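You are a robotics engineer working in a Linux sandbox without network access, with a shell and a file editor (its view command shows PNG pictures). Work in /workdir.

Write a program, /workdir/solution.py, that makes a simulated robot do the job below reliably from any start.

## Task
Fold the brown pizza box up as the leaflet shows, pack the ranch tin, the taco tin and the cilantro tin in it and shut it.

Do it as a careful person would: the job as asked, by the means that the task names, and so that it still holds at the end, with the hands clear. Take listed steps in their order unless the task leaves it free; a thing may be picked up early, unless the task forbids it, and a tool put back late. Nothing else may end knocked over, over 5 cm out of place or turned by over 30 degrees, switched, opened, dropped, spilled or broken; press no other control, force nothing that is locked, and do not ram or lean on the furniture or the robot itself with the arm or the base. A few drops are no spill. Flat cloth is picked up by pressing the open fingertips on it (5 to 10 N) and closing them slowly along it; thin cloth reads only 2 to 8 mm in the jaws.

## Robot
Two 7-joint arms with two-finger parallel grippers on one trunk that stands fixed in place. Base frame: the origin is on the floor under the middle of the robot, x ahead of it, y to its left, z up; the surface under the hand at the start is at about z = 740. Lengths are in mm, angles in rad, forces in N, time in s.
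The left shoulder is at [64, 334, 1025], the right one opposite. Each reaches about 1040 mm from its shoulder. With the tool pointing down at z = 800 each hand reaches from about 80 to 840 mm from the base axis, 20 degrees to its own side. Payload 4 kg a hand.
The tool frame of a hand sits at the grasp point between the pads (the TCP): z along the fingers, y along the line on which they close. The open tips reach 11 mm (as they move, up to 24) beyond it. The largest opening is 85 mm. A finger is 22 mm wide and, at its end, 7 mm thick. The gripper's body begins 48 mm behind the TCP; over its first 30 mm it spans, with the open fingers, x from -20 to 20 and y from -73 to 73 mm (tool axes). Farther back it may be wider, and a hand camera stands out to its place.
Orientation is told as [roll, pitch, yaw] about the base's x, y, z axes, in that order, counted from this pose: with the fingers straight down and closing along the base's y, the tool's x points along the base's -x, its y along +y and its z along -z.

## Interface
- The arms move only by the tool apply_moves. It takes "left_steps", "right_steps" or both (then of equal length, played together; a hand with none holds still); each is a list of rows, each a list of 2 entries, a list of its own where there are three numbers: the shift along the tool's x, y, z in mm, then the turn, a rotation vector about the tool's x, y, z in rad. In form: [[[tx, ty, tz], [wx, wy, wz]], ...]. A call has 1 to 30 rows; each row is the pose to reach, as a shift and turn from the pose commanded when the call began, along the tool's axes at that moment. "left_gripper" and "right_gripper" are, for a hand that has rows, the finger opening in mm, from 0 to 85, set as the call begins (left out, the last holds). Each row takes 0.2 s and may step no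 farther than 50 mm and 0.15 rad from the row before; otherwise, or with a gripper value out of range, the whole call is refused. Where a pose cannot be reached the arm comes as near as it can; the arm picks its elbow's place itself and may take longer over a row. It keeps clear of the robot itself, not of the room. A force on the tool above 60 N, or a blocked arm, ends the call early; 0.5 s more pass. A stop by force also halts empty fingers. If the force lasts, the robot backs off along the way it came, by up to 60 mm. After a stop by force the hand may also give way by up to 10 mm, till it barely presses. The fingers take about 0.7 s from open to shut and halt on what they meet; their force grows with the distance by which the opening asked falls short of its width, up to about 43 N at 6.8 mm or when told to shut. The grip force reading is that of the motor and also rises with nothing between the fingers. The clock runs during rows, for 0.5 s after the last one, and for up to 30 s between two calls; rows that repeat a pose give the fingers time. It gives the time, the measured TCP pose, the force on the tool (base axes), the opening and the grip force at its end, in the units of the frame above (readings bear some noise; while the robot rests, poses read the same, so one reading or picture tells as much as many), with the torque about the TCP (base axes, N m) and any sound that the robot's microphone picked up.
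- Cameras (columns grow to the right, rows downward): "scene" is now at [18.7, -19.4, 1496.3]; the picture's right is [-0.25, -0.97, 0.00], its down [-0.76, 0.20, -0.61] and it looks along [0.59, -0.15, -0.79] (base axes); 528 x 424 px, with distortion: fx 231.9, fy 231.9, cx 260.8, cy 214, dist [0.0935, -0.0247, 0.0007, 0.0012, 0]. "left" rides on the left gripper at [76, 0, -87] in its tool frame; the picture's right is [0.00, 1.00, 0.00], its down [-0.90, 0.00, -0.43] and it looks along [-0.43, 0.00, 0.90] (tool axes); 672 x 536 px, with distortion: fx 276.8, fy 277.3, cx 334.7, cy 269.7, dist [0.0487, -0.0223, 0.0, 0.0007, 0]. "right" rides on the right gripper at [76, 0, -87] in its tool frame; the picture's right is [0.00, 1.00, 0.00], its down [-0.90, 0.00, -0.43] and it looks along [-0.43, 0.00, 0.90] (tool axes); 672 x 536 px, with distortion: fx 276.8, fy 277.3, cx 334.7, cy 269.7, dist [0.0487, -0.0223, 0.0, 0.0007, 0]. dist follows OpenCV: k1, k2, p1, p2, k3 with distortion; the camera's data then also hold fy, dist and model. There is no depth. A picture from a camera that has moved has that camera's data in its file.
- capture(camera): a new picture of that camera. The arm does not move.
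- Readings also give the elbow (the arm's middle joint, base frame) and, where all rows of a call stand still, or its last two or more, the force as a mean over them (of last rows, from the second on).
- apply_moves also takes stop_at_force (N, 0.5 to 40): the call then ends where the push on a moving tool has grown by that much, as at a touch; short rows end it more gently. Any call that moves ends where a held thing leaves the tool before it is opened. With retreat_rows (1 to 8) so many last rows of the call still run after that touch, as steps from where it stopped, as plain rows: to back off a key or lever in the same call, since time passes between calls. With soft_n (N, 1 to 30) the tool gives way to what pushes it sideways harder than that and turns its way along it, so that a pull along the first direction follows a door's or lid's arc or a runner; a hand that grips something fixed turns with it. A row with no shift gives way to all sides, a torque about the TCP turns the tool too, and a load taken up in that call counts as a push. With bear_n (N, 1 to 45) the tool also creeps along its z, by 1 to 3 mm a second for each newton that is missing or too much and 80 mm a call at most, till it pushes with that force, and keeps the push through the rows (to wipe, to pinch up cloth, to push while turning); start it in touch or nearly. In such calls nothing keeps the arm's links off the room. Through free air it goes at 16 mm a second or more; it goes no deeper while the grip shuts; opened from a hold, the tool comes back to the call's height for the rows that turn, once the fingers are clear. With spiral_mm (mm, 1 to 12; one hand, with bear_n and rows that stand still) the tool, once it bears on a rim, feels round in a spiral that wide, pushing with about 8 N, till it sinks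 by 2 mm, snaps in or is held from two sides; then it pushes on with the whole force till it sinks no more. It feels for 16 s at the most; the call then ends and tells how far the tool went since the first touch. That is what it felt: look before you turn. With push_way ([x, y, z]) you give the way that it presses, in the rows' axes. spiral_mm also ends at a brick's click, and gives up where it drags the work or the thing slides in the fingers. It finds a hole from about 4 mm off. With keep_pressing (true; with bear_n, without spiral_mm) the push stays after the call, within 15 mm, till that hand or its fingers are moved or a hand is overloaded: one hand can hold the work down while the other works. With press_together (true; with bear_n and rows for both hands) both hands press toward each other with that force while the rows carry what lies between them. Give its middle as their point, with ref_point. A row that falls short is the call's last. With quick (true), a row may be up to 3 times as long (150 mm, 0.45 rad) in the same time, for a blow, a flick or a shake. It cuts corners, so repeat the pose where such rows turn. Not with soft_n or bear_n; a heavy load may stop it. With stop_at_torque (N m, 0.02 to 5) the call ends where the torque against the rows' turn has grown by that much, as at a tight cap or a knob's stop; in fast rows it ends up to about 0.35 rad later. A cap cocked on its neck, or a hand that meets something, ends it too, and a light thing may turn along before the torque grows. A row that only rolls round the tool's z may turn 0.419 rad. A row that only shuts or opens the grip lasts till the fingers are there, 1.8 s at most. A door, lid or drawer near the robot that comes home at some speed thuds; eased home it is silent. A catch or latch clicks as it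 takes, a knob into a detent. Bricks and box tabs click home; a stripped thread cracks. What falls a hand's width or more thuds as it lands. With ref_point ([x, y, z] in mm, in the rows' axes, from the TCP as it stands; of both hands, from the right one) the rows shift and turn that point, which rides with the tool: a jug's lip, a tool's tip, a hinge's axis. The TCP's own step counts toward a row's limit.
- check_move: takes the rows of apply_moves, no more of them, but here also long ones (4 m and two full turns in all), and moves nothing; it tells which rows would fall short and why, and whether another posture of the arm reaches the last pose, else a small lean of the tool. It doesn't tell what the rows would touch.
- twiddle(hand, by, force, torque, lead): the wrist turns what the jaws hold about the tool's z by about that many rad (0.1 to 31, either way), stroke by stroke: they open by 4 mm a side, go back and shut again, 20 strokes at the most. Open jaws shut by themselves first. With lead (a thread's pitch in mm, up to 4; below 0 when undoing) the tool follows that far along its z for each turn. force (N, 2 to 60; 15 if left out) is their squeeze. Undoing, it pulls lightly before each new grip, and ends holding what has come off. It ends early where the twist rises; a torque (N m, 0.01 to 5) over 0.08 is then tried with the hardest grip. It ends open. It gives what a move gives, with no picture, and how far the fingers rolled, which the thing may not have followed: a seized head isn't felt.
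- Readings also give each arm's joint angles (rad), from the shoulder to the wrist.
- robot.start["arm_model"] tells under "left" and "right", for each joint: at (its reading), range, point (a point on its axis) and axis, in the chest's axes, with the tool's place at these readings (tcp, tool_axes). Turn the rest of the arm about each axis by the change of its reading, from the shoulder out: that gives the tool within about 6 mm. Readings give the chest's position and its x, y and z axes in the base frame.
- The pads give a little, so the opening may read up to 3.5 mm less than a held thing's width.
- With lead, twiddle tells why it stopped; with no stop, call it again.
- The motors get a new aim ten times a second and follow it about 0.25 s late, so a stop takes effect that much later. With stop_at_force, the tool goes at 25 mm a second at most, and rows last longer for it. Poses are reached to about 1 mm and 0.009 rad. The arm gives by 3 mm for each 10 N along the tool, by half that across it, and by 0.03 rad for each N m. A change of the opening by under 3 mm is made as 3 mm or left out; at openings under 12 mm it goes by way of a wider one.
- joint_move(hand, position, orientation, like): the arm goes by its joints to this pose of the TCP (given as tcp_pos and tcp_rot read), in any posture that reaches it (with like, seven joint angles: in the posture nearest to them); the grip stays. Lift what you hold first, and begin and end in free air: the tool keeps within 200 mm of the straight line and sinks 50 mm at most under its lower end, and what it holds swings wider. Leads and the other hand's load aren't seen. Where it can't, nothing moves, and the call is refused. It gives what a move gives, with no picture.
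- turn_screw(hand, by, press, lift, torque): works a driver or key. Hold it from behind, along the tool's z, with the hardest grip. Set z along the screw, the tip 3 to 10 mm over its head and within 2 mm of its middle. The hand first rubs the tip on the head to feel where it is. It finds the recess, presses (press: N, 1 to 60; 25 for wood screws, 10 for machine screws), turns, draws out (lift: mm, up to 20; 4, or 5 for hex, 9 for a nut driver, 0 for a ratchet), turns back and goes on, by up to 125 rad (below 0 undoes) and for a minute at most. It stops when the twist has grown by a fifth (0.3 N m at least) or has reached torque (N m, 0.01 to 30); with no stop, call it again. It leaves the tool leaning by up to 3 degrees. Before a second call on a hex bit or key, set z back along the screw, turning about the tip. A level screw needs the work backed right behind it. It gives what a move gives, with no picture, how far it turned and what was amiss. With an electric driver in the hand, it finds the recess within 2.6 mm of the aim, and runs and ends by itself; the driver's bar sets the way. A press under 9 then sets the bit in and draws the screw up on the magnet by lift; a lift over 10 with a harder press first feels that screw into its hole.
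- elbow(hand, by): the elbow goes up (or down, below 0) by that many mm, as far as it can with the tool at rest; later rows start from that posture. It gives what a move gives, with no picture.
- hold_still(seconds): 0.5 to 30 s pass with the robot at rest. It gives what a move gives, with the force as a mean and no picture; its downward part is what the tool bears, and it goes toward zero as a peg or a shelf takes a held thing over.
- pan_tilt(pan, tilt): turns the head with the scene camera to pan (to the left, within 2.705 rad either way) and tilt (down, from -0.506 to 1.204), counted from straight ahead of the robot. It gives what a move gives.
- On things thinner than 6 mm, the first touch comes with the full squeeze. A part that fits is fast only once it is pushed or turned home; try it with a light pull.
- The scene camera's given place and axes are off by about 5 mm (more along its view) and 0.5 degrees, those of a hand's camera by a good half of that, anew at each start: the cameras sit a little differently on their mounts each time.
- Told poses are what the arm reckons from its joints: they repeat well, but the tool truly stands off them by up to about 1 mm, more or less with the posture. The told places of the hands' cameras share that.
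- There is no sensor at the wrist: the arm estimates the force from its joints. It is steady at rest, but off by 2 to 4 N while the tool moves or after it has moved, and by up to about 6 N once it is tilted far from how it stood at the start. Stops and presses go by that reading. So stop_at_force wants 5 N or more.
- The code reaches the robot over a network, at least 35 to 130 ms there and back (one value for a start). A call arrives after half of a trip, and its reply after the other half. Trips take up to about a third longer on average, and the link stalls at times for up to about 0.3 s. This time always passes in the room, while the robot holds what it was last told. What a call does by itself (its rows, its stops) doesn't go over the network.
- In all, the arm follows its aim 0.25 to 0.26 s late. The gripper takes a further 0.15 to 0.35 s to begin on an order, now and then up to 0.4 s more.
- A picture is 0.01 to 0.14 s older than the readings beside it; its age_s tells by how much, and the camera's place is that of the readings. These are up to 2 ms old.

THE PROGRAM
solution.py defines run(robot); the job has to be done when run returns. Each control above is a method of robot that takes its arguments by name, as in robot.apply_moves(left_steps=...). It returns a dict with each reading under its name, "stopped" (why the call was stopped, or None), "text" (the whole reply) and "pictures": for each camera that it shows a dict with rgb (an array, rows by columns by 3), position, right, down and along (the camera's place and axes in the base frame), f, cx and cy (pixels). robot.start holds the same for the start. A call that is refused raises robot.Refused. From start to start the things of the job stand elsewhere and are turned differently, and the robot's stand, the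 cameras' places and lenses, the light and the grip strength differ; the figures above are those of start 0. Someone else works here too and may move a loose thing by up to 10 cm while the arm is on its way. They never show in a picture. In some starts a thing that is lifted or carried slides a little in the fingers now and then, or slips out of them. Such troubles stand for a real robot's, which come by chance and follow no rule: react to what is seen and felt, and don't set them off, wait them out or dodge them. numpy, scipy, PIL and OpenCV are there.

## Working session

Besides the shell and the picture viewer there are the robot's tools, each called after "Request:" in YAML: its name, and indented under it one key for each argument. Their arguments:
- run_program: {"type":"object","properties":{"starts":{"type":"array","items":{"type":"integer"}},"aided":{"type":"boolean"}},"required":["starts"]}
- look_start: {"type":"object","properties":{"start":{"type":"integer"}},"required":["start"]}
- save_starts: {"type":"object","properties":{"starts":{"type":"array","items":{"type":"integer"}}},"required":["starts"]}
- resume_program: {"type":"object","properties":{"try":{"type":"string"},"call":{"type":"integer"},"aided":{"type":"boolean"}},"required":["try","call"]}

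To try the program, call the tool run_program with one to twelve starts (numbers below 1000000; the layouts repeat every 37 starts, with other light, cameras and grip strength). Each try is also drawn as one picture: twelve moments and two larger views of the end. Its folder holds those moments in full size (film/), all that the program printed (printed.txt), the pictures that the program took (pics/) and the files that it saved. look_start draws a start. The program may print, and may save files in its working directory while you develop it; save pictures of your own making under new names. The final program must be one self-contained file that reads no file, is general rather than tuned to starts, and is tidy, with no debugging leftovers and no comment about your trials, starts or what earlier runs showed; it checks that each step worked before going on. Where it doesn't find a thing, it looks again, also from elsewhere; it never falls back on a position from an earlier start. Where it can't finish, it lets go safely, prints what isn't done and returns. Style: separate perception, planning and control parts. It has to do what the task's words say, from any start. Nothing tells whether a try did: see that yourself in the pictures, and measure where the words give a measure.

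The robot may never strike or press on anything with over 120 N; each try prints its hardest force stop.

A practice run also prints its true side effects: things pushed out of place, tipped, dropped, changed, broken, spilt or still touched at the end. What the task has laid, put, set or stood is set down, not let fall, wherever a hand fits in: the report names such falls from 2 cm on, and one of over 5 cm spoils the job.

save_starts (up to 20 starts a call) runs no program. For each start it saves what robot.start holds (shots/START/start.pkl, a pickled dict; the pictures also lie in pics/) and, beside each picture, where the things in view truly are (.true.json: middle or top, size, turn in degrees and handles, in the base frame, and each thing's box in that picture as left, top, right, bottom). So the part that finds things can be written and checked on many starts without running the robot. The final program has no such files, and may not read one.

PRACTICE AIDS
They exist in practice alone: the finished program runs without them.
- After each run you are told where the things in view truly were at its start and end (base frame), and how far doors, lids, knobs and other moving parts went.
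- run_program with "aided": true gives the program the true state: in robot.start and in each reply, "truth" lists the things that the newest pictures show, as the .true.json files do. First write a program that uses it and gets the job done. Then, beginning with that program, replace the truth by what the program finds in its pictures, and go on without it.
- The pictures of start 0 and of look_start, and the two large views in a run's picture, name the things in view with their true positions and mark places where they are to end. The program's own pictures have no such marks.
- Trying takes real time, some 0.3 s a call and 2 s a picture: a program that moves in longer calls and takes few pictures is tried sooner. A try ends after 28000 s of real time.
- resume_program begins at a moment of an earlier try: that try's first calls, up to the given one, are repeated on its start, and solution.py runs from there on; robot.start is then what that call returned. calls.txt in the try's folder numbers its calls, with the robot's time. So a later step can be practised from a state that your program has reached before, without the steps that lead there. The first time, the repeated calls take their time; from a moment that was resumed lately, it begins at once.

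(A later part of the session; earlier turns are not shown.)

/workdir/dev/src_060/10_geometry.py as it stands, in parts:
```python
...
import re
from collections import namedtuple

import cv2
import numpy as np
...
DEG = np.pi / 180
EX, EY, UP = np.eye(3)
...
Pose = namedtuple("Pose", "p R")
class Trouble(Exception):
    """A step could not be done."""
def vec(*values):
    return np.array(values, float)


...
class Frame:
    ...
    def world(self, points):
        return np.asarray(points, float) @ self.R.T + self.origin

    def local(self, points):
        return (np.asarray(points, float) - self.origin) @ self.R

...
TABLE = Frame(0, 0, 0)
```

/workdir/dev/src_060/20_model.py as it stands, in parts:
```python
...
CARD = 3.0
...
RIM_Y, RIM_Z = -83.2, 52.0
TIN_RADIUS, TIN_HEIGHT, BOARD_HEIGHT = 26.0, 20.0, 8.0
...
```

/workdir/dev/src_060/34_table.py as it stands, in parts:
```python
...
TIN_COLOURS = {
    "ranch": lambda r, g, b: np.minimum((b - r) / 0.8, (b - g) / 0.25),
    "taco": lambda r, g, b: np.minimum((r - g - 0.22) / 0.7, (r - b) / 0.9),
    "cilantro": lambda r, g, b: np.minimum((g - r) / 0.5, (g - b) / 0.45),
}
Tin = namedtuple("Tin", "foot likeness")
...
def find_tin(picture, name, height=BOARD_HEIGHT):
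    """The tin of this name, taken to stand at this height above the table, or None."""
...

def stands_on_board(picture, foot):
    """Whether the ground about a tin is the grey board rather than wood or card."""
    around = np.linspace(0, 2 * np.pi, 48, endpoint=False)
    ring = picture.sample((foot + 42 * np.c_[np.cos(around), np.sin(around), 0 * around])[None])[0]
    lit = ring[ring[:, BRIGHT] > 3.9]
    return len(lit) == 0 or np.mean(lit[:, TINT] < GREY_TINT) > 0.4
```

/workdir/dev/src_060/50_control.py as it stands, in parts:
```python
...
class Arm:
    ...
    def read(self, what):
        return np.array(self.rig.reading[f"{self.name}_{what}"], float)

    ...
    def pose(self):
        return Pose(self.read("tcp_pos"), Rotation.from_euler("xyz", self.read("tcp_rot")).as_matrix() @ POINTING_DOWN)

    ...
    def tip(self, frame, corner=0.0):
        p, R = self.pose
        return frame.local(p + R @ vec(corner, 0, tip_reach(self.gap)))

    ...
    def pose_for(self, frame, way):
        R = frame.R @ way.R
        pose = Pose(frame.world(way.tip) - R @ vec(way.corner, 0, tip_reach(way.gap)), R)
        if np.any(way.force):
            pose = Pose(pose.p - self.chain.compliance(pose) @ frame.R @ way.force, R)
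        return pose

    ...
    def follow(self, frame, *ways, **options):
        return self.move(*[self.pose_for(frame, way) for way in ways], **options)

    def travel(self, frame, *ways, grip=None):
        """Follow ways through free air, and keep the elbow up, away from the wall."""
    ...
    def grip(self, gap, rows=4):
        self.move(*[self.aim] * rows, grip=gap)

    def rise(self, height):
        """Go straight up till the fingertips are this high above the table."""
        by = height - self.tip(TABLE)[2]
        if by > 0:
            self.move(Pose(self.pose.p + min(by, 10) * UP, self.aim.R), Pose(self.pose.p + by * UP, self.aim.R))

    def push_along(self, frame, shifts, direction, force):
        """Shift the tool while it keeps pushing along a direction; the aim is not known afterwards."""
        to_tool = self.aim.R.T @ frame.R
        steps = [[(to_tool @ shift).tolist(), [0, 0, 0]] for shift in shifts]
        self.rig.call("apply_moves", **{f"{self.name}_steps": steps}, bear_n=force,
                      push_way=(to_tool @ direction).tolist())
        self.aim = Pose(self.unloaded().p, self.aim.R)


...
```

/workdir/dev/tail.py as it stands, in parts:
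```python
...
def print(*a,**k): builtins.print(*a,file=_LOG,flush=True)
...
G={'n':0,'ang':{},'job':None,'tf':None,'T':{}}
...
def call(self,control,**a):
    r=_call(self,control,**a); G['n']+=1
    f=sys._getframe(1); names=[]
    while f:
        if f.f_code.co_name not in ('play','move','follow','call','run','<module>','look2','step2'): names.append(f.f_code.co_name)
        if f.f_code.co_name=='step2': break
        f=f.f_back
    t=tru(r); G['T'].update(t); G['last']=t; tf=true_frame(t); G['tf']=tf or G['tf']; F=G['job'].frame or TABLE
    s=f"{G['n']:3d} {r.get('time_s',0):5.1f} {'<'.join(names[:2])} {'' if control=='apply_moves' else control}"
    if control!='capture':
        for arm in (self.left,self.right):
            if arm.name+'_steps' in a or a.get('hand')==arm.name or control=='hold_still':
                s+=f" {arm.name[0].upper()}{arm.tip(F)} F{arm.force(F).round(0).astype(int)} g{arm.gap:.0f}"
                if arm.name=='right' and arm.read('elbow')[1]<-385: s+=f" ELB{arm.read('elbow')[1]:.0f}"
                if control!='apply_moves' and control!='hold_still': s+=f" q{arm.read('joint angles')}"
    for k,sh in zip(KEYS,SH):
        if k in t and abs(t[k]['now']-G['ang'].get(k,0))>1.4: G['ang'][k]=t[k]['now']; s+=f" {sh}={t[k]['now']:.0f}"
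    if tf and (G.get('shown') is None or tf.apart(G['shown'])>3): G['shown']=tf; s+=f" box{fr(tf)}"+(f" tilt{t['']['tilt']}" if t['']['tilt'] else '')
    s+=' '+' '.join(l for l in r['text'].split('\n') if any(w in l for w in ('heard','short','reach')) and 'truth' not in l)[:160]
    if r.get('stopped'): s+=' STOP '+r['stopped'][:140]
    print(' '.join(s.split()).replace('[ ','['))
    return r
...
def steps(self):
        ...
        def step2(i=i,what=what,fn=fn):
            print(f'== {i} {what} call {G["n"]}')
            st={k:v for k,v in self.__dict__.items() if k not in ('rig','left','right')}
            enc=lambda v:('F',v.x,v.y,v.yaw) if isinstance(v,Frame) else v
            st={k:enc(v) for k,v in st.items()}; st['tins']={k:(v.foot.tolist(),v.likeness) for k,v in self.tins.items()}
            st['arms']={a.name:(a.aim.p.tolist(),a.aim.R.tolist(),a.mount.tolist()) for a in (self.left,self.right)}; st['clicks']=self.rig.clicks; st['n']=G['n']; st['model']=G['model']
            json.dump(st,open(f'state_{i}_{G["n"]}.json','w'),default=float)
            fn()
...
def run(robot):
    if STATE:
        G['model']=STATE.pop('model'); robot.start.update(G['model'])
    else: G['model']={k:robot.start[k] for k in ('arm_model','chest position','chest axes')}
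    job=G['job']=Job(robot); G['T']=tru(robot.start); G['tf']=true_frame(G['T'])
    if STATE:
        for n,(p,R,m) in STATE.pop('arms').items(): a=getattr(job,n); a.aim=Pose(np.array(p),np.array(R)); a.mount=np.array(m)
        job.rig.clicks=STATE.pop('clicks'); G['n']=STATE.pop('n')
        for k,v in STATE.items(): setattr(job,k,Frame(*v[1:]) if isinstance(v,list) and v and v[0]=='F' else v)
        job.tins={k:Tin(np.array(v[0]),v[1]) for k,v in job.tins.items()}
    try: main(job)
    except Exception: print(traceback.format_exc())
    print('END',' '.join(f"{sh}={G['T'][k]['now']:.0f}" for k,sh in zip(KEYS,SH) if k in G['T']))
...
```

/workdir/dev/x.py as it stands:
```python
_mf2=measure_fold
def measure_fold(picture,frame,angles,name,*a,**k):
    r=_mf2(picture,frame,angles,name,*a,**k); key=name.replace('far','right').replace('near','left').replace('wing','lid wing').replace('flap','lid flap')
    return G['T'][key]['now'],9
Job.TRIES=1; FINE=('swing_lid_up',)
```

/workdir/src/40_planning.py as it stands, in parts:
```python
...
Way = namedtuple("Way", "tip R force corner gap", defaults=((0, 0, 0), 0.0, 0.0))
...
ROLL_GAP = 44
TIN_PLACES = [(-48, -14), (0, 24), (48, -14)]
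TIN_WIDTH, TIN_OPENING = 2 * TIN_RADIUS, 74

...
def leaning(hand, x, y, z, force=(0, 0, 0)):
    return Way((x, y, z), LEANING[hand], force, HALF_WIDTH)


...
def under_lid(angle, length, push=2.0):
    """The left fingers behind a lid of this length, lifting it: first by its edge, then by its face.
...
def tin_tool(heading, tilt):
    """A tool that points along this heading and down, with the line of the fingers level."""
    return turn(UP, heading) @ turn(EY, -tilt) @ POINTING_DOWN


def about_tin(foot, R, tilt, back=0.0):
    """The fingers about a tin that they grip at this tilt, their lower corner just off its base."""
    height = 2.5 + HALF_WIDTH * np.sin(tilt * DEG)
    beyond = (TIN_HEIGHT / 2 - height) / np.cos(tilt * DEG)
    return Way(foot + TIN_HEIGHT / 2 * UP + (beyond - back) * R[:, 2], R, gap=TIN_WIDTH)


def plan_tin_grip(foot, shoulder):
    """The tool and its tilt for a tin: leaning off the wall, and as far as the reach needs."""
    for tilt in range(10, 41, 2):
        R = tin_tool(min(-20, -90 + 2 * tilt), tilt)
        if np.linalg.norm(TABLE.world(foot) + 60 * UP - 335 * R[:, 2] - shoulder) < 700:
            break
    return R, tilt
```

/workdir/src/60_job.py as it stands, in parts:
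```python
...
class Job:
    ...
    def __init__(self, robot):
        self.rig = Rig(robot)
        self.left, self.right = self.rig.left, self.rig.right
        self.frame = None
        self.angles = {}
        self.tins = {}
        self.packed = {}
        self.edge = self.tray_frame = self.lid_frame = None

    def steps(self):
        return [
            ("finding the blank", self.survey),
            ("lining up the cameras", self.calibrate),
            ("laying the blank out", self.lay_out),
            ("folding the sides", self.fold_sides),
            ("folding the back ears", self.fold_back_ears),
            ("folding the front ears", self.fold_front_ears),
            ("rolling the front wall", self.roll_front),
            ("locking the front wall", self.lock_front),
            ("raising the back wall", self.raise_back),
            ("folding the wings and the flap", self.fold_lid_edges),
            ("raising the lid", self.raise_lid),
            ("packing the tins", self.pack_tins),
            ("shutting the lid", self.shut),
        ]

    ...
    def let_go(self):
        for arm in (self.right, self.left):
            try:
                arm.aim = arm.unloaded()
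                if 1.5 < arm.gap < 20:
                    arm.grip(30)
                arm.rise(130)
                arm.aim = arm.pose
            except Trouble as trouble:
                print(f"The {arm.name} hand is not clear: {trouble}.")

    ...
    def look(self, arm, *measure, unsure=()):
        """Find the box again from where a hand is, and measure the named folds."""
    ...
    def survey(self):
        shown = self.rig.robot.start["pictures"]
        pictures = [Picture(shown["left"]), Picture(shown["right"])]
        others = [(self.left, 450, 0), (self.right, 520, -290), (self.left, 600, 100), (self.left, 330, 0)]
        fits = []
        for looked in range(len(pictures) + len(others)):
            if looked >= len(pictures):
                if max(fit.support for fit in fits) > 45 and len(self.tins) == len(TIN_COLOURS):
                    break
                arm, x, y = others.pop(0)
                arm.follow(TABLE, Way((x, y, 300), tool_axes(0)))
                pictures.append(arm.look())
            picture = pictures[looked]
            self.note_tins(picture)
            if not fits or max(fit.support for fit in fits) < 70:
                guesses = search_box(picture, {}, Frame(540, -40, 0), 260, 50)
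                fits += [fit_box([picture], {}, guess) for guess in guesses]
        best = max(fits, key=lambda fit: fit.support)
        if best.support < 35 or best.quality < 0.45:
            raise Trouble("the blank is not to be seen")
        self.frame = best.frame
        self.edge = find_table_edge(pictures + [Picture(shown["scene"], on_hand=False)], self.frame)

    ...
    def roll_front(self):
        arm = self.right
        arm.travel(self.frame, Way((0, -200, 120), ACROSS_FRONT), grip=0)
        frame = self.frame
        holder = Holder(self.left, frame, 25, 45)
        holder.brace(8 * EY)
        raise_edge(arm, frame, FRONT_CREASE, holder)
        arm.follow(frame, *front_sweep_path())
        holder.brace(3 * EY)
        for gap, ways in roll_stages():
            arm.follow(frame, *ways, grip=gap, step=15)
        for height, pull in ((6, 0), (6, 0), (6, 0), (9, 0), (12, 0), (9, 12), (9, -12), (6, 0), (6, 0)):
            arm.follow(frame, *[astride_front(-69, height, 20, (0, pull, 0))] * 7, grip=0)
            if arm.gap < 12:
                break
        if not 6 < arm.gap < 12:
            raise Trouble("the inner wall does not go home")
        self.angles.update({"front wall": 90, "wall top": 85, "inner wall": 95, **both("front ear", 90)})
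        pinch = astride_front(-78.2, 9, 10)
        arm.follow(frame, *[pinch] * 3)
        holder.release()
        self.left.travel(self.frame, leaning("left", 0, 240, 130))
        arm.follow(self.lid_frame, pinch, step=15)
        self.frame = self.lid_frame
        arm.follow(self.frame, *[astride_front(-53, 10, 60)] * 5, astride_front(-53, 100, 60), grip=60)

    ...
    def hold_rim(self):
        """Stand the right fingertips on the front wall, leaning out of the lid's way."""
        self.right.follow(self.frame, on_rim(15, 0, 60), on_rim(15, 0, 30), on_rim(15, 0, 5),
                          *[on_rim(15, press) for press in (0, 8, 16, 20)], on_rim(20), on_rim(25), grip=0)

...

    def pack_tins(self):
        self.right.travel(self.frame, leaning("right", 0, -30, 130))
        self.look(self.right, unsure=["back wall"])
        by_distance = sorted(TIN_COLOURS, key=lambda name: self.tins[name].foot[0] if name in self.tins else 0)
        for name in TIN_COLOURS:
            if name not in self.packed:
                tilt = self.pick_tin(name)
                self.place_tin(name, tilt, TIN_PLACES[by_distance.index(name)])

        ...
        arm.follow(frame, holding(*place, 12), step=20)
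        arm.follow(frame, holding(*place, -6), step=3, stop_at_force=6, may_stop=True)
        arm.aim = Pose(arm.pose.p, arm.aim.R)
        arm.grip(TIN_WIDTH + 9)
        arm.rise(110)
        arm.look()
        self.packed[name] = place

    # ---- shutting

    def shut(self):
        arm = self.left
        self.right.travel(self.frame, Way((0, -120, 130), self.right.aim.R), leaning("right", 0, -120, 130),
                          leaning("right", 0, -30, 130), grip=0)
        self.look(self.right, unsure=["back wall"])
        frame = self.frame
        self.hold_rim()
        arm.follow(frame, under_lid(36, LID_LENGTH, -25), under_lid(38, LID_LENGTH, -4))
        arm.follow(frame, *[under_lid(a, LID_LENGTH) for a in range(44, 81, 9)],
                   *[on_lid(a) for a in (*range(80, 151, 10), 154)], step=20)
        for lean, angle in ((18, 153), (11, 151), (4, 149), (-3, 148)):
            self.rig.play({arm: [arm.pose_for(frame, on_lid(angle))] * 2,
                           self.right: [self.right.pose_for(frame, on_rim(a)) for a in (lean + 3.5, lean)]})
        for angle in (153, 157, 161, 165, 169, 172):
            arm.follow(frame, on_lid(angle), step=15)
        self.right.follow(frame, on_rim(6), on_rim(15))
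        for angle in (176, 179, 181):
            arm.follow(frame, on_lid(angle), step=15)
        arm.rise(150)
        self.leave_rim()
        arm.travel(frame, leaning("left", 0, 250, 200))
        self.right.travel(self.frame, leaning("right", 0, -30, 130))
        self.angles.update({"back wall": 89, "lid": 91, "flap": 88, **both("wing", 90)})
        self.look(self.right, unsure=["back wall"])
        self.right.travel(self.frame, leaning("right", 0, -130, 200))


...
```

```bash
cd /workdir
python3 - <<'E'
p='src/40_planning.py'; s=open(p).read()
a=s.index('def plan_tin_grip')
s=s[:a]+'''def hand_blocks(gap):
    """Blocks that enclose a hand, by their lower and upper corners in tool axes from the fingertips."""
    blocks = ((-11, 11, gap / 2 + 7, 0, 20), (-12, 12, gap / 2 + 16, 20, 45), (-20, 20, 73, 45, 100),
              (-48, 48, 48, 100, 335), (20, 100, 35, 80, 125))
    return (np.array([(x, -y, -back) for x, _, y, _, back in blocks]),
            np.array([(x, y, -front) for _, x, y, front, _ in blocks]))


def crowding(way, obstacles, margin=5.0):
    """How far the worst of these points reaches into the room that the hand needs."""
    lower, upper = hand_blocks(TIN_OPENING)
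    points = ((obstacles - way.tip) @ way.R)[:, None]
    return max(0.0, margin + np.minimum(points - lower, upper - points).min(2).max())


def tin_obstacles(foot, others, wall_y, box):
    """Points on the other tins, on the tray's rim, and on the wall that may stand beyond the tins."""
    around, along = np.linspace(0, 2 * np.pi, 24), np.linspace(-1, 1, 25)
    ring = np.c_[TIN_RADIUS * np.cos(around), TIN_RADIUS * np.sin(around), np.full(24, TIN_HEIGHT)]
    rim = [point for t in along for side in (1, -1) for point in ((side * 90, t * 85, RIM_Z), (t * 90, side * 79, RIM_Z))]
    wall = [(foot[0] + 200 * t, wall_y, z) for t in along for z in range(20, 340, 20)]
    return np.vstack([*[other + ring for other in others], TABLE.local(box.world(rim)), wall])


def plan_tin_grip(foot, obstacles, shoulder):
    """The heading and tilt to take a tin with: within reach, clear of all else, and leaning off the wall."""
    def cost(grip):
        way = about_tin(foot, tin_tool(*grip), grip[1])
        reach = np.linalg.norm(TABLE.world(way.tip) + 60 * UP - 335 * way.R[:, 2] - shoulder)
        return grip[1] + abs(grip[0] + 60) / 10 + 2 * max(0, reach - 700) + 4 * crowding(way, obstacles)

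    return min(((heading, tilt) for heading in range(-150, 21, 10) for tilt in range(10, 39, 4)), key=cost)


def lies_packed(place):
    """Whether a tin at this place of the box frame leaves room for the wings, the flap and the back wall."""
    return abs(place[0]) < 53 and -40 < place[1] < 47


def plan_tin_place(wanted, taken):
    """The place nearest to the wanted one that leaves room for the fingers beside the tins that are in."""
    def cost(place):
        near = [max(0, 2 * TIN_RADIUS + 12 - np.hypot(place[0] - x, max(0, abs(place[1] - y) - 6))) for x, y in taken]
        return np.hypot(*(place - vec(*wanted))) + 20 * sum(near)

    return min((vec(x, y) for x in range(-44, 45, 4) for y in range(-22, 39, 4)), key=cost)
'''
s=s.replace("TIN_PLACES = [(-48, -14), (0, 24), (48, -14)]","TIN_PLACES = [(-44, -18), (0, 34), (44, -18)]")
s=s.replace("TIN_WIDTH, TIN_OPENING = 2 * TIN_RADIUS, 74","TIN_WIDTH, TIN_OPENING = 2 * TIN_RADIUS, 68")
open(p,'w').write(s)

p='src/34_table.py'; s=open(p).read()
a=s.index('def stands_on_board')
s=s[:a]+'''def find_tin_nearby(picture, name):
    """The tin of this name in a close view, where its size tells whether it is on the board."""
    tins = [find_tin(picture, name, height) for height in (BOARD_HEIGHT, CARD / 2)]
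    return max(filter(None, tins), key=lambda tin: tin.likeness, default=None)
'''
open(p,'w').write(s)

p='src/50_control.py'; s=open(p).read()
s=s.replace('''    def push_along(self''','''    def touch_down(self, frame, way, force=7):
        """Go slowly to a way, or till the hand or its load meets something."""
        self.follow(frame, way, step=4, stop_at_force=force, may_stop=True)
        if np.linalg.norm(self.pose.p - self.pose_for(frame, way).p) > 2:
            self.aim = Pose(self.pose.p, self.aim.R)

    def push_along(self''')
open(p,'w').write(s)

p='src/60_job.py'; s=open(p).read()
a=s.index('    def pack_tins'); b=s.index('    # ---- shutting')
s=s[:a]+'''    def pack(self, name):
        self.packed.pop(name, None)
        tilt = self.pick_tin(name)
        by_distance = sorted(self.tins, key=lambda other: self.first_seen[other][0])
        self.place_tin(name, tilt, plan_tin_place(TIN_PLACES[by_distance.index(name)], self.packed.values()))
        self.note_packed(self.look(self.right, unsure=["back wall"]), name)

    def note_packed(self, picture, name):
        tin = find_tin(picture, name, CARD)
        if tin is None or tin.likeness < 0.6:
            raise Trouble(f"the {name} tin does not show in the box")
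        self.tins[name], place = tin, self.frame.local(tin.foot)[:2]
        if not lies_packed(place):
            raise Trouble(f"the {name} tin lies in the lid's way")
        self.packed[name] = place

    def go_over(self, way, grip=None):
        """Take the right hand to a way from above, passing over the box and the tins."""
        arm = self.right
        arm.rise(100)
        arm.travel(TABLE, way._replace(tip=vec(*way.tip[:2], max(100, way.tip[2]))), way, grip=grip)

    def seek_tin(self, name):
        """Look for a tin where it was last seen, then about the board and the box."""
        last = self.tins[name].foot
        places = [last, (last + self.frame.origin) / 2, self.frame.origin, self.first_seen[name],
                  self.frame.world((-120, -150, 0)), self.frame.world((120, -150, 0))]
        for x, y, _ in places:
            self.go_over(Way(vec(min(x, 720), max(y, self.wall_y + 130), 150), tin_tool(-30, 10)), TIN_OPENING)
            picture = self.right.look()
            tin = find_tin(picture, name)
            if tin and tin.likeness > 0.5:
                return tin
        raise Trouble(f"the {name} tin is not to be seen")

    def pick_tin(self, name):
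        """Come down on a tin until it is seen where the hand aims, and take it; give the grip's tilt."""
        arm, tin = self.right, self.seek_tin(name)
        for _ in range(5):
            self.tins[name], foot = tin, TABLE.local(tin.foot)
            others = [TABLE.local(other.foot) for key, other in self.tins.items() if key != name]
            heading, tilt = plan_tin_grip(foot, tin_obstacles(foot, others, self.wall_y, self.frame), arm.chain.shoulder)
            R = tin_tool(heading, tilt)
            arm.travel(TABLE, about_tin(foot + 60 * UP, R, tilt), grip=TIN_OPENING)
            picture = arm.look()
            for other in self.tins.keys() - self.packed.keys() - {name}:
                seen = find_tin(picture, other)
                self.tins[other] = seen if seen and seen.likeness > 0.75 else self.tins[other]
            tin = find_tin_nearby(picture, name) or self.seek_tin(name)
            moved = [np.linalg.norm(TABLE.local(self.tins[key].foot) - before)
                     for key, before in zip([key for key in self.tins if key != name], others)]
            if np.linalg.norm(TABLE.local(tin.foot) - foot) < 10 and max(moved) < 10:
                break
        self.tins[name], foot = tin, TABLE.local(tin.foot)
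        arm.follow(TABLE, about_tin(foot + 22 * UP, R, tilt), step=20)
        arm.touch_down(TABLE, about_tin(foot, R, tilt), force=10)
        if arm.tip(TABLE)[2] > about_tin(foot, R, tilt).tip[2] + 10:
            raise Trouble(f"the fingers did not get down beside the {name} tin")
        arm.grip(TIN_WIDTH - 8, 5)
        self.carry(name, TABLE, about_tin(foot + 8 * UP, R, tilt), about_tin(foot + self.clearance(foot) * UP, R, tilt))
        return tilt

    def clearance(self, foot):
        """How high a tin is to be lifted from here: over the other tins, and over the rim if it is near."""
        near_box = np.abs(self.frame.local(TABLE.world(foot))[:2]).max() < 150
        return RIM_Z + 15 - foot[2] if near_box else TIN_HEIGHT + 12

    def holds_tin(self):
        return abs(self.right.gap - TIN_WIDTH) < 4.5 and self.right.read("grasp_force") > 10

    def carry(self, name, frame, *ways):
        arrived = self.holds_tin() and self.right.follow(frame, *ways, step=30, may_stop=True)
        if not (arrived and self.holds_tin()):
            self.tins[name] = Tin(TABLE.world(self.right.tip(TABLE) * (1, 1, 0)), 0.0)
            raise Trouble(f"the {name} tin is not safe in the fingers")

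    def place_tin(self, name, tilt, place):
        arm = self.right
        lean = max(min(tilt, 15), tilt - 12)
        R, sag = tin_tool(0, lean), TIN_RADIUS * np.sin((tilt - lean) * DEG)

        def holding(x, y, height):
            return about_tin(vec(x, y, height + sag), R, tilt)

        if arm.tip(self.frame)[2] < RIM_Z + 12:
            self.carry(name, self.frame, holding(place[0], -165, 42))
        self.look(arm, unsure=["back wall"])
        self.carry(name, self.frame, holding(place[0], -135, RIM_Z + 15), holding(*place, RIM_Z + 15),
                   holding(*place, 28))
        arm.look()
        arm.touch_down(self.frame, holding(*place, -4))
        if arm.tip(self.frame)[2] > holding(*place, CARD + 15).tip[2]:
            arm.touch_down(self.frame, holding(*place, -4), force=10)
        self.tins[name] = Tin(self.frame.world((*place, CARD)), 0.0)
        arm.grip(TIN_WIDTH + 9)
        arm.rise(120)

'''+s[b:]
s=s.replace('''            ("packing the tins", self.pack_tins),
''','''            *[(f"packing the {name} tin", partial(self.pack, name)) for name in TIN_COLOURS],
''')
s=s.replace('''        self.packed = {}
''','''        self.first_seen = {}
        self.packed = {}
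        self.wall_y = None
''')
s=s.replace('''        self.frame = best.frame
''','''        if len(self.tins) < len(TIN_COLOURS):
            raise Trouble("not all the tins are to be seen")
        self.frame = best.frame
        self.first_seen = {name: tin.foot for name, tin in self.tins.items()}
        self.wall_y = min(foot[1] for foot in self.first_seen.values()) - 66
''')
s=s.replace('''                if 1.5 < arm.gap < 20:
''','''                if arm is self.right and self.holds_tin():
                    arm.touch_down(TABLE, Way(arm.tip(TABLE) * (1, 1, 0), arm.aim.R, gap=TIN_WIDTH))
                    arm.grip(TIN_WIDTH + 9)
                elif 1.5 < arm.gap < 20:
''')
a=s.index('        self.right.travel(self.frame, Way((0, -120, 130), self.right.aim.R)'); b=s.index('        frame = self.frame\n        self.hold_rim()\n        arm.follow(frame, under_lid(36')
s=s[:a]+'''        self.right.travel(self.frame, Way((0, -120, 130), self.right.aim.R), leaning("right", 0, -120, 130),
                          leaning("right", 0, -30, 130), grip=0)
        picture = self.look(self.right, unsure=["back wall"])
        for name in TIN_COLOURS:
            self.note_packed(picture, name)
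'''+s[b:]
s=s.replace('''        self.right.travel(self.frame, leaning("right", 0, -130, 200))
''','''        self.right.travel(self.frame, leaning("right", 0, -100, 110))
        self.look(self.right, unsure=["back wall"])
        self.right.travel(self.frame, leaning("right", 0, -130, 200))
''')
open(p,'w').write(s)
p='src/10_geometry.py'; s=open(p).read()
s=s.replace("from collections import namedtuple\n","from collections import namedtuple\nfrom functools import partial\n")
open(p,'w').write(s)
p='dev/tail.py'; s=open(p).read()
s=s.replace("json.dump(st,open(f'state_{i}_{G[\"n\"]}.json','w'),default=float)","json.dump(st,open(f'state_{i}_{G[\"n\"]}.json','w'),default=lambda v:v.tolist())")
s=s.replace("        job.tins={k:Tin","        job.first_seen={k:np.array(v) for k,v in job.first_seen.items()}\n        job.tins={k:Tin")
s=s.replace("FINE=()\n","""_pg=plan_tin_grip
def plan_tin_grip(foot,obs,sh):
    r=_pg(foot,obs,sh); print('    grip',r,'crowding %.1f'%crowding(about_tin(foot,tin_tool(*r),r[1]),obs)); return r
FINE=()
""")
s=s.replace("    if tf and (G.get('shown')","""    for k in ('ranch tin','taco tin','cilantro tin'):
        if k in t:
            c=np.array(t[k]['centre'],float); o=G.setdefault(k,c)
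            if np.abs(c-o).max()>2.5: G[k]=c; s+=f" {k[:2]}{F.local(c).round().astype(int)}"+(f"tilt{t[k]['tilt']}" if t[k]['tilt'] else '')
    if tf and (G.get('shown')""")
s=s.replace("any(w in l for w in ('heard','short','reach')) and 'truth' not in l)[:160]","any(w in l for w in ('heard','short','reach','meet')) and 'truth' not in l and control!='elbow')[:160]")
open(p,'w').write(s)
E
cat > S2 <<'E'
#!/bin/bash
# ./S2 run : short summary of each start of a run
for d in /workdir/runs/$1_start*; do echo "## ${d##*/} $(grep -c . $d/calls.txt) calls"; grep -h "Trouble\|Not done\|^END\|STOP\|Error\|meet\|short\|reach\|plan \|thud" $d/log.txt | grep -v "held thing left.*roll_front\|roll_front.*held thing left\|touch_down.*changed by" | cut -c1-${W:-190}; grep -o "ELB-[0-9]*" $d/log.txt | sort | tail -1; done
E
chmod +x S2; cp dev/x_true.py dev/x.py; echo "Job.TRIES=2" >> dev/x.py; X=dev/x.py ./build dev 0 99
```

```text
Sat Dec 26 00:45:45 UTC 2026
```

Request:
run_program:
  starts: [0,8,16,32]
  aided: true

```text
start 0: the program ran to its end; ended at 602 s after 322 calls; force stops 1, the hardest at 60 N; side effects: none; picture: runs/065_start0/film.png
truly, at the start (base frame, mm): brown pizza box middle [545.0, -119.0, 741.0], turned 28.0 degrees; ranch tin middle [579.0, -451.0, 758.0], turned -95.0 degrees; brown pizza box inside top [545.0, -117.0, 743.0], turned 28.0 degrees; taco tin middle [669.0, -435.0, 758.0], turned -88.0 degrees; cilantro tin middle [759.0, -450.0, 758.0], turned -81.0 degrees; brown pizza box left lid wing middle [347.0, 24.0, 741.0], turned to 0.0 degrees (shut 90.0, open 0.0); brown pizza box left back ear middle [391.0, -77.0, 741.0], turned to 0.0 degrees (shut 90.0, open 0.0); brown pizza box lid middle [442.0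, 72.0, 741.0], turned to -0.0 degrees (shut 90.0, open 0.0); brown pizza box back wall middle [492.0, -21.0, 741.0], turned to -0.0 degrees (shut 90.0, open 0.0); brown pizza box lid flap middle [393.0, 161.0, 741.0], turned to 0.0 degrees (shut 90.0, open 0.0); brown pizza box left front ear middle [497.0, -273.0, 741.0], turned to -0.0 degrees (shut 90.0, open 0.0); brown pizza box left side middle [443.0, -174.0, 741.0], turned to 0.0 degrees (shut 90.0, open 0.0); brown pizza box right lid wing middle [533.0, 125.0, 741.0], turned to 0.0 degrees (shut 90.0, open 0.0); brown pizza box right back ear middle [594.0, 34.0, 741.0], turned to 0.0 degrees (shut 90.0, open 0.0); seasoning board middle [669.0, -443.0, 744.0], turned -90.0 degrees; brown pizza box inner wall middle [625.0, -265.0, 741.0], turned to -0.0 degrees (shut 90.0, open 0.0)
truly, at the end (base frame, mm): brown pizza box middle [496.0, -77.0, 741.0], turned 0.0 degrees; ranch tin middle [450.0, -97.0, 753.0], turned -35.0 degrees; brown pizza box inside top [496.0, -76.0, 743.0], turned 0.0 degrees; taco tin middle [489.0, -41.0, 753.0], turned -28.0 degrees; cilantro tin middle [540.0, -95.0, 753.0], turned -21.0 degrees; brown pizza box wall top middle [495.0, -161.0, 791.0], turned to 88.7 degrees (shut 90.0, open 0.0); brown pizza box front wall middle [495.0, -164.0, 766.0], turned to 89.4 degrees (shut 90.0, open 0.0); brown pizza box inner wall middle [495.0, -157.0, 767.0], turned to 90.5 degrees (shut 90.0, open 0.0); brown pizza box lid flap middle [496.0, 234.0, 762.0], turned to 50.0 degrees (shut 90.0, open 0.0); brown pizza box right lid wing middle [582.0, 142.0, 763.0], turned to 94.8 degrees (shut 90.0, open 0.0); brown pizza box left lid wing middle [411.0, 143.0, 763.0], turned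 to 96.3 degrees (shut 90.0, open 0.0); brown pizza box lid middle [496.0, 140.0, 744.0], turned to 1.5 degrees (shut 90.0, open 0.0); brown pizza box left side middle [404.0, -77.0, 766.0], turned to 89.5 degrees (shut 90.0, open 0.0); brown pizza box right side middle [587.0, -78.0, 766.0], turned to 91.3 degrees (shut 90.0, open 0.0); brown pizza box back wall middle [496.0, 34.0, 741.0], turned to -0.0 degrees (shut 90.0, open 0.0); brown pizza box right back ear middle [559.0, 2.0, 765.0], turned to 96.7 degrees (shut 90.0, open 0.0)
truly, parts that move: brown pizza box left lid wing turns from 90 (shut) to 0 (open) degrees: 0 at the start, 0 to 165.8 on the way, 96.3 at the end; brown pizza box left back ear turns from 90 (shut) to 0 (open) degrees: 0 at the start, -59 to 172 on the way, 96.3 at the end; brown pizza box lid turns from 90 (shut) to 0 (open) degrees: -0 at the start, -1.1 to 16.7 on the way, 1.5 at the end; brown pizza box back wall turns from 90 (shut) to 0 (open) degrees: -0 at the start, -1.4 to 2.6 on the way, -0 at the end; brown pizza box lid flap turns from 90 (shut) to 0 (open) degrees: 0 at the start, 0 to 112.5 on the way, 50 at the end; brown pizza box left front ear turns from 90 (shut) to 0 (open) degrees: -0 at the start, -59 to 171.7 on the way, 89.6 at the end; brown pizza box left side turns from 90 (shut) to 0 (open) degrees: 0 at the start, 0 to 154.9 on the way, 89.5 at the end; brown pizza box right lid wing turns from 90 (shut) to 0 (open) degrees: 0 at the start, 0 to 163.5 on the way, 94.8 at the end

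start 8: the program ran to its end; ended at 617 s after 366 calls; force stops 0; side effects: none; picture: runs/065_start8/film.png
truly, at the start (base frame, mm): brown pizza box middle [417.0, -14.0, 741.0], turned 23.0 degrees; ranch tin middle [423.0, -323.0, 758.0], turned -124.0 degrees; brown pizza box inside top [416.0, -12.0, 743.0], turned 23.0 degrees; taco tin middle [510.0, -352.0, 758.0], turned -117.0 degrees; cilantro tin middle [581.0, -410.0, 758.0], turned -110.0 degrees; pizza box leaflet middle [717.0, -3.0, 873.0], turned -88.0 degrees; brown pizza box right front ear middle [568.0, -72.0, 741.0], turned to -0.0 degrees (shut 90.0, open 0.0); brown pizza box right side middle [524.0, 31.0, 741.0], turned to 0.0 degrees (shut 90.0, open 0.0); brown pizza box front wall middle [460.0, -116.0, 741.0], turned to -0.0 degrees (shut 90.0, open 0.0); brown pizza box left front ear middle [354.0, -162.0, 741.0], turned to -0.0 degrees (shut 90.0, open 0.0); brown pizza box wall top middle [471.0, -142.0, 741.0], turned to -0.0 degrees (shut 90.0, open 0.0); seasoning board middle [506.0, -359.0, 744.0], turned -119.0 degrees; brown pizza box inner wall middle [482.0, -167.0, 741.0], turned to 0.0 degrees (shut 90.0, open 0.0); brown pizza box right back ear middle [481.0, 133.0, 741.0], turned to 0.0 degrees (shut 90.0, open 0.0); brown pizza box back wall middle [374.0, 89.0, 741.0], turned to -0.0 degrees (shut 90.0, open 0.0); brown pizza box left side middle [310.0, -59.0, 741.0], turned to 0.0 degrees (shut 90.0, open 0.0)
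truly, at the end (base frame, mm): brown pizza box middle [436.0, -81.0, 741.0], turned -2.0 degrees; ranch tin middle [392.0, -100.0, 753.0], turned -66.0 degrees; brown pizza box inside top [436.0, -79.0, 743.0], turned -2.0 degrees; taco tin middle [433.0, -44.0, 753.0], turned -59.0 degrees; cilantro tin middle [481.0, -102.0, 753.0], turned -52.0 degrees; brown pizza box wall top middle [434.0, -164.0, 791.0], turned to 88.2 degrees (shut 90.0, open 0.0); brown pizza box front wall middle [434.0, -168.0, 766.0], turned to 89.4 degrees (shut 90.0, open 0.0); brown pizza box inner wall middle [434.0, -160.0, 767.0], turned to 91.0 degrees (shut 90.0, open 0.0); brown pizza box lid flap middle [446.0, 231.0, 760.0], turned to 47.8 degrees (shut 90.0, open 0.0); brown pizza box right lid wing middle [528.0, 136.0, 762.0], turned to 96.6 degrees (shut 90.0, open 0.0); brown pizza box left lid wing middle [358.0, 142.0, 762.0], turned to 96.7 degrees (shut 90.0, open 0.0); brown pizza box lid middle [443.0, 136.0, 743.0], turned to 1.2 degrees (shut 90.0, open 0.0); brown pizza box right side middle [527.0, -84.0, 766.0], turned to 91.3 degrees (shut 90.0, open 0.0); brown pizza box left side middle [345.0, -78.0, 766.0], turned to 90.1 degrees (shut 90.0, open 0.0); brown pizza box back wall middle [440.0, 30.0, 741.0], turned to -0.0 degrees (shut 90.0, open 0.0); brown pizza box left back ear middle [375.0, 1.0, 766.0], turned to 96.3 degrees (shut 90.0, open 0.0)
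truly, parts that move: brown pizza box right front ear turns from 90 (shut) to 0 (open) degrees: -0 at the start, -68.8 to 171.7 on the way, 89.6 at the end; brown pizza box right side turns from 90 (shut) to 0 (open) degrees: 0 at the start, 0 to 157.9 on the way, 91.3 at the end; brown pizza box front wall turns from 90 (shut) to 0 (open) degrees: -0 at the start, -0 to 90.7 on the way, 89.4 at the end; brown pizza box left front ear turns from 90 (shut) to 0 (open) degrees: -0 at the start, -60.6 to 172 on the way, 89.6 at the end; brown pizza box wall top turns from 90 (shut) to 0 (open) degrees: -0 at the start, -0 to 98.3 on the way, 88.2 at the end; brown pizza box inner wall turns from 90 (shut) to 0 (open) degrees: 0 at the start, 0 to 109.1 on the way, 91 at the end; brown pizza box right back ear turns from 90 (shut) to 0 (open) degrees: 0 at the start, -68.7 to 172 on the way, 96.4 at the end; brown pizza box back wall turns from 90 (shut) to 0 (open) degrees: -0 at the start, -0.2 to 90.7 on the way, -0 at the end

start 16: the program ran to its end; ended at 313 s after 168 calls; force stops 0; side effects: none; picture: runs/065_start16/film.png
truly, at the start (base frame, mm): brown pizza box middle [628.0, -28.0, 741.0], turned 24.0 degrees; ranch tin middle [664.0, -414.0, 758.0], turned -65.0 degrees; brown pizza box inside top [627.0, -26.0, 743.0], turned 24.0 degrees; taco tin middle [734.0, -356.0, 758.0], turned -58.0 degrees; cilantro tin middle [820.0, -326.0, 758.0], turned -51.0 degrees; brown pizza box left back ear middle [477.0, 26.0, 741.0], turned to 0.0 degrees (shut 90.0, open 0.0); brown pizza box left lid wing middle [441.0, 130.0, 741.0], turned to 0.0 degrees (shut 90.0, open 0.0); brown pizza box left side middle [522.0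, -75.0, 741.0], turned to 0.0 degrees (shut 90.0, open 0.0); brown pizza box back wall middle [582.0, 74.0, 741.0], turned to -0.0 degrees (shut 90.0, open 0.0); brown pizza box lid middle [539.0, 171.0, 741.0], turned to 0.0 degrees (shut 90.0, open 0.0); brown pizza box left front ear middle [568.0, -178.0, 741.0], turned to -0.0 degrees (shut 90.0, open 0.0); brown pizza box lid flap middle [498.0, 263.0, 741.0], turned to 0.0 degrees (shut 90.0, open 0.0); brown pizza box right back ear middle [688.0, 121.0, 741.0], turned to 0.0 degrees (shut 90.0, open 0.0); brown pizza box right lid wing middle [634.0, 217.0, 741.0], turned to 0.0 degrees (shut 90.0, open 0.0); brown pizza box front wall middle [673.0, -129.0, 741.0], turned to -0.0 degrees (shut 90.0, open 0.0); brown pizza box right side middle [734.0, 20.0, 741.0], turned to 0.0 degrees (shut 90.0, open 0.0)
truly, at the end (base frame, mm): brown pizza box middle [502.0, -12.0, 741.0], turned 0.0 degrees; ranch tin middle [664.0, -414.0, 758.0], turned -65.0 degrees; brown pizza box inside top [502.0, -10.0, 743.0], turned 0.0 degrees; taco tin middle [734.0, -356.0, 758.0], turned -58.0 degrees; cilantro tin middle [820.0, -326.0, 758.0], turned -51.0 degrees; brown pizza box right front ear middle [564.0, -92.0, 765.0], turned to 95.0 degrees (shut 90.0, open 0.0); brown pizza box left front ear middle [440.0, -92.0, 766.0], turned to 94.9 degrees (shut 90.0, open 0.0); brown pizza box right side middle [593.0, -11.0, 766.0], turned to 91.9 degrees (shut 90.0, open 0.0); brown pizza box right back ear middle [565.0, 69.0, 765.0], turned to 96.9 degrees (shut 90.0, open 0.0); brown pizza box front wall middle [503.0, -123.0, 742.0], turned to 0.3 degrees (shut 90.0, open 0.0); brown pizza box left back ear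 middle [437.0, 69.0, 766.0], turned to 96.0 degrees (shut 90.0, open 0.0); brown pizza box left side middle [410.0, -12.0, 766.0], turned to 89.5 degrees (shut 90.0, open 0.0); brown pizza box wall top middle [503.0, -151.0, 742.0], turned to 0.1 degrees (shut 90.0, open 0.0); brown pizza box inner wall middle [503.0, -178.0, 742.0], turned to 0.3 degrees (shut 90.0, open 0.0); brown pizza box back wall middle [502.0, 100.0, 742.0], turned to 0.1 degrees (shut 90.0, open 0.0); brown pizza box lid middle [501.0, 206.0, 742.0], turned to -0.2 degrees (shut 90.0, open 0.0)
truly, parts that move: brown pizza box left back ear turns from 90 (shut) to 0 (open) degrees: 0 at the start, -57.3 to 171.4 on the way, 96 at the end; brown pizza box left lid wing turns from 90 (shut) to 0 (open) degrees: 0 at the start, 0 to 0.3 on the way, 0.3 at the end; brown pizza box left side turns from 90 (shut) to 0 (open) degrees: 0 at the start, 0 to 154.4 on the way, 89.5 at the end; brown pizza box back wall turns from 90 (shut) to 0 (open) degrees: -0 at the start, -0.2 to 0.3 on the way, 0.1 at the end; brown pizza box lid turns from 90 (shut) to 0 (open) degrees: 0 at the start, -0.3 to 0.1 on the way, -0.2 at the end; brown pizza box left front ear turns from 90 (shut) to 0 (open) degrees: -0 at the start, -57.3 to 171.9 on the way, 94.9 at the end; brown pizza box lid flap turns from 90 (shut) to 0 (open) degrees: 0 at the start, 0 to 0.2 on the way, 0.2 at the end; brown pizza box right back ear turns from 90 (shut) to 0 (open) degrees: 0 at the start, -68.4 to 172 on the way, 96.9 at the end

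start 32: the program ran to its end; ended at 531 s after 283 calls; force stops 0; side effects: none; picture: runs/065_start32/film.png
truly, at the start (base frame, mm): brown pizza box middle [640.0, -77.0, 741.0], turned -3.0 degrees; ranch tin middle [750.0, -498.0, 758.0], turned -74.0 degrees; brown pizza box inside top [640.0, -76.0, 743.0], turned -3.0 degrees; taco tin middle [828.0, -451.0, 758.0], turned -67.0 degrees; cilantro tin middle [918.0, -433.0, 758.0], turned -60.0 degrees; brown pizza box left back ear middle [530.0, 39.0, 741.0], turned to 0.0 degrees (shut 90.0, open 0.0); brown pizza box left side middle [524.0, -71.0, 741.0], turned to -0.0 degrees (shut 90.0, open 0.0); brown pizza box inner wall middle [631.0, -244.0, 741.0], turned to -0.0 degrees (shut 90.0, open 0.0); brown pizza box left front ear middle [518.0, -183.0, 741.0], turned to -0.0 degrees (shut 90.0, open 0.0); brown pizza box wall top middle [633.0, -216.0, 741.0], turned to -0.0 degrees (shut 90.0, open 0.0); brown pizza box left lid wing middle [546.0, 149.0, 741.0], turned to 0.0 degrees (shut 90.0, open 0.0); brown pizza box front wall middle [634.0, -188.0, 741.0], turned to -0.0 degrees (shut 90.0, open 0.0); brown pizza box back wall middle [646.0, 34.0, 741.0], turned to -0.0 degrees (shut 90.0, open 0.0); brown pizza box lid middle [652.0, 140.0, 741.0], turned to 0.0 degrees (shut 90.0, open 0.0); brown pizza box right front ear middle [750.0, -196.0, 741.0], turned to -0.0 degrees (shut 90.0, open 0.0); seasoning board middle [831.0, -458.0, 744.0], turned -69.0 degrees
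truly, at the end (base frame, mm): brown pizza box middle [585.0, -78.0, 741.0], turned -1.0 degrees; ranch tin middle [539.0, -96.0, 753.0], turned -14.0 degrees; brown pizza box inside top [585.0, -76.0, 743.0], turned -1.0 degrees; taco tin middle [581.0, -40.0, 753.0], turned -28.0 degrees; cilantro tin middle [621.0, -100.0, 753.0], turned -30.0 degrees; brown pizza box wall top middle [584.0, -161.0, 791.0], turned to 89.1 degrees (shut 90.0, open 0.0); brown pizza box front wall middle [584.0, -165.0, 766.0], turned to 89.4 degrees (shut 90.0, open 0.0); brown pizza box inner wall middle [584.0, -158.0, 767.0], turned to 90.1 degrees (shut 90.0, open 0.0); brown pizza box lid flap middle [589.0, 233.0, 761.0], turned to 49.7 degrees (shut 90.0, open 0.0); brown pizza box right lid wing middle [672.0, 141.0, 762.0], turned to 97.4 degrees (shut 90.0, open 0.0); brown pizza box left lid wing middle [503.0, 143.0, 762.0], turned to 96.7 degrees (shut 90.0, open 0.0); brown pizza box lid middle [588.0, 139.0, 743.0], turned to 1.4 degrees (shut 90.0, open 0.0); brown pizza box right side middle [676.0, -79.0, 766.0], turned to 91.4 degrees (shut 90.0, open 0.0); brown pizza box left side middle [493.0, -77.0, 766.0], turned to 89.7 degrees (shut 90.0, open 0.0); brown pizza box back wall middle [586.0, 33.0, 741.0], turned to -0.0 degrees (shut 90.0, open 0.0); brown pizza box left back ear middle [522.0, 3.0, 766.0], turned to 95.6 degrees (shut 90.0, open 0.0)
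truly, parts that move: brown pizza box left back ear turns from 90 (shut) to 0 (open) degrees: 0 at the start, -60.7 to 172 on the way, 95.6 at the end; brown pizza box left side turns from 90 (shut) to 0 (open) degrees: -0 at the start, -0.7 to 155.2 on the way, 89.7 at the end; brown pizza box inner wall turns from 90 (shut) to 0 (open) degrees: -0 at the start, -0 to 109.4 on the way, 90.1 at the end; brown pizza box left front ear turns from 90 (shut) to 0 (open) degrees: -0 at the start, -60.8 to 168.3 on the way, 89.6 at the end; brown pizza box wall top turns from 90 (shut) to 0 (open) degrees: -0 at the start, -0 to 97.4 on the way, 89.1 at the end; brown pizza box left lid wing turns from 90 (shut) to 0 (open) degrees: 0 at the start, -0.1 to 166.7 on the way, 96.7 at the end; brown pizza box front wall turns from 90 (shut) to 0 (open) degrees: -0 at the start, -0 to 90.6 on the way, 89.4 at the end; brown pizza box back wall turns from 90 (shut) to 0 (open) degrees: -0 at the start, -1.3 to 1.9 on the way, -0 at the end
```

```bash
cd /workdir; ./S2 065
```

```text
## 065_start0 322 calls
    plan blank(545.5,-118.8,28.2) edge 362.3074017933453 clear +220 -> (500.0,-30.0,0.0) (500.0,-75.0,0.0)
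Trouble with rolling the front wall: the inner wall does not go home.
225 446.4 travel<swing_lid_up L[0.2 323. 35.8] F[-1 -1 0] g0 flap=56 STOP stopped in row 6 (left hand): the force on the tool passed its limit at 60 N (the readings are from after the stop);
Trouble with raising the lid: the arm was stopped (stopped in row 6 (left hand): the force on the tool passed its limit at 60 N (the readings are from after the stop); the commanded pose is 
END Ns=90 Fs=91 Nfe=90 Ffe=90 Nbe=96 Fbe=97 fw=89 top=89 in=90 bw=-0 lid=2 Nw=96 Fw=95 flap=50
ELB-451
## 065_start16 168 calls
    plan blank(627.1,-25.7,24.3) edge 412.6337332726016 clear +168 -> (500.0,-9.1,0.0) (500.0,-75.0,0.0)
Trouble with laying the blank out: the blank does not follow the fingers.
Trouble with rolling the front wall: the inner wall does not go home.
Trouble with rolling the front wall: the inner wall does not go home.
Not done: rolling the front wall, locking the front wall, raising the back wall, folding the wings and the flap, raising the lid, packing the ranch tin, packing the taco tin, packing the cil
END Ns=90 Fs=92 Nfe=95 Ffe=95 Nbe=96 Fbe=97 fw=0 top=0 in=0 bw=0 lid=-0 Nw=0 Fw=0 flap=0
## 065_start32 283 calls
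    plan blank(640.9,-77.0,-3.2) edge 508.7019552117122 clear +100 -> (588.7,-30.0,0.0) (588.7,-75.0,0.0)
END Ns=90 Fs=91 Nfe=90 Ffe=90 Nbe=96 Fbe=96 fw=89 top=89 in=90 bw=-0 lid=1 Nw=97 Fw=97 flap=50
ELB-458
## 065_start8 366 calls
    plan blank(416.5,-11.5,22.6) edge 204.50745014921972 clear +200 -> (436.5,-5.1,0.0) (436.5,-75.0,0.0)
Trouble with laying the blank out: the blank does not follow the fingers.
END Ns=90 Fs=91 Nfe=90 Ffe=90 Nbe=96 Fbe=96 fw=89 top=88 in=91 bw=-0 lid=1 Nw=97 Fw=97 flap=48
ELB-410
```

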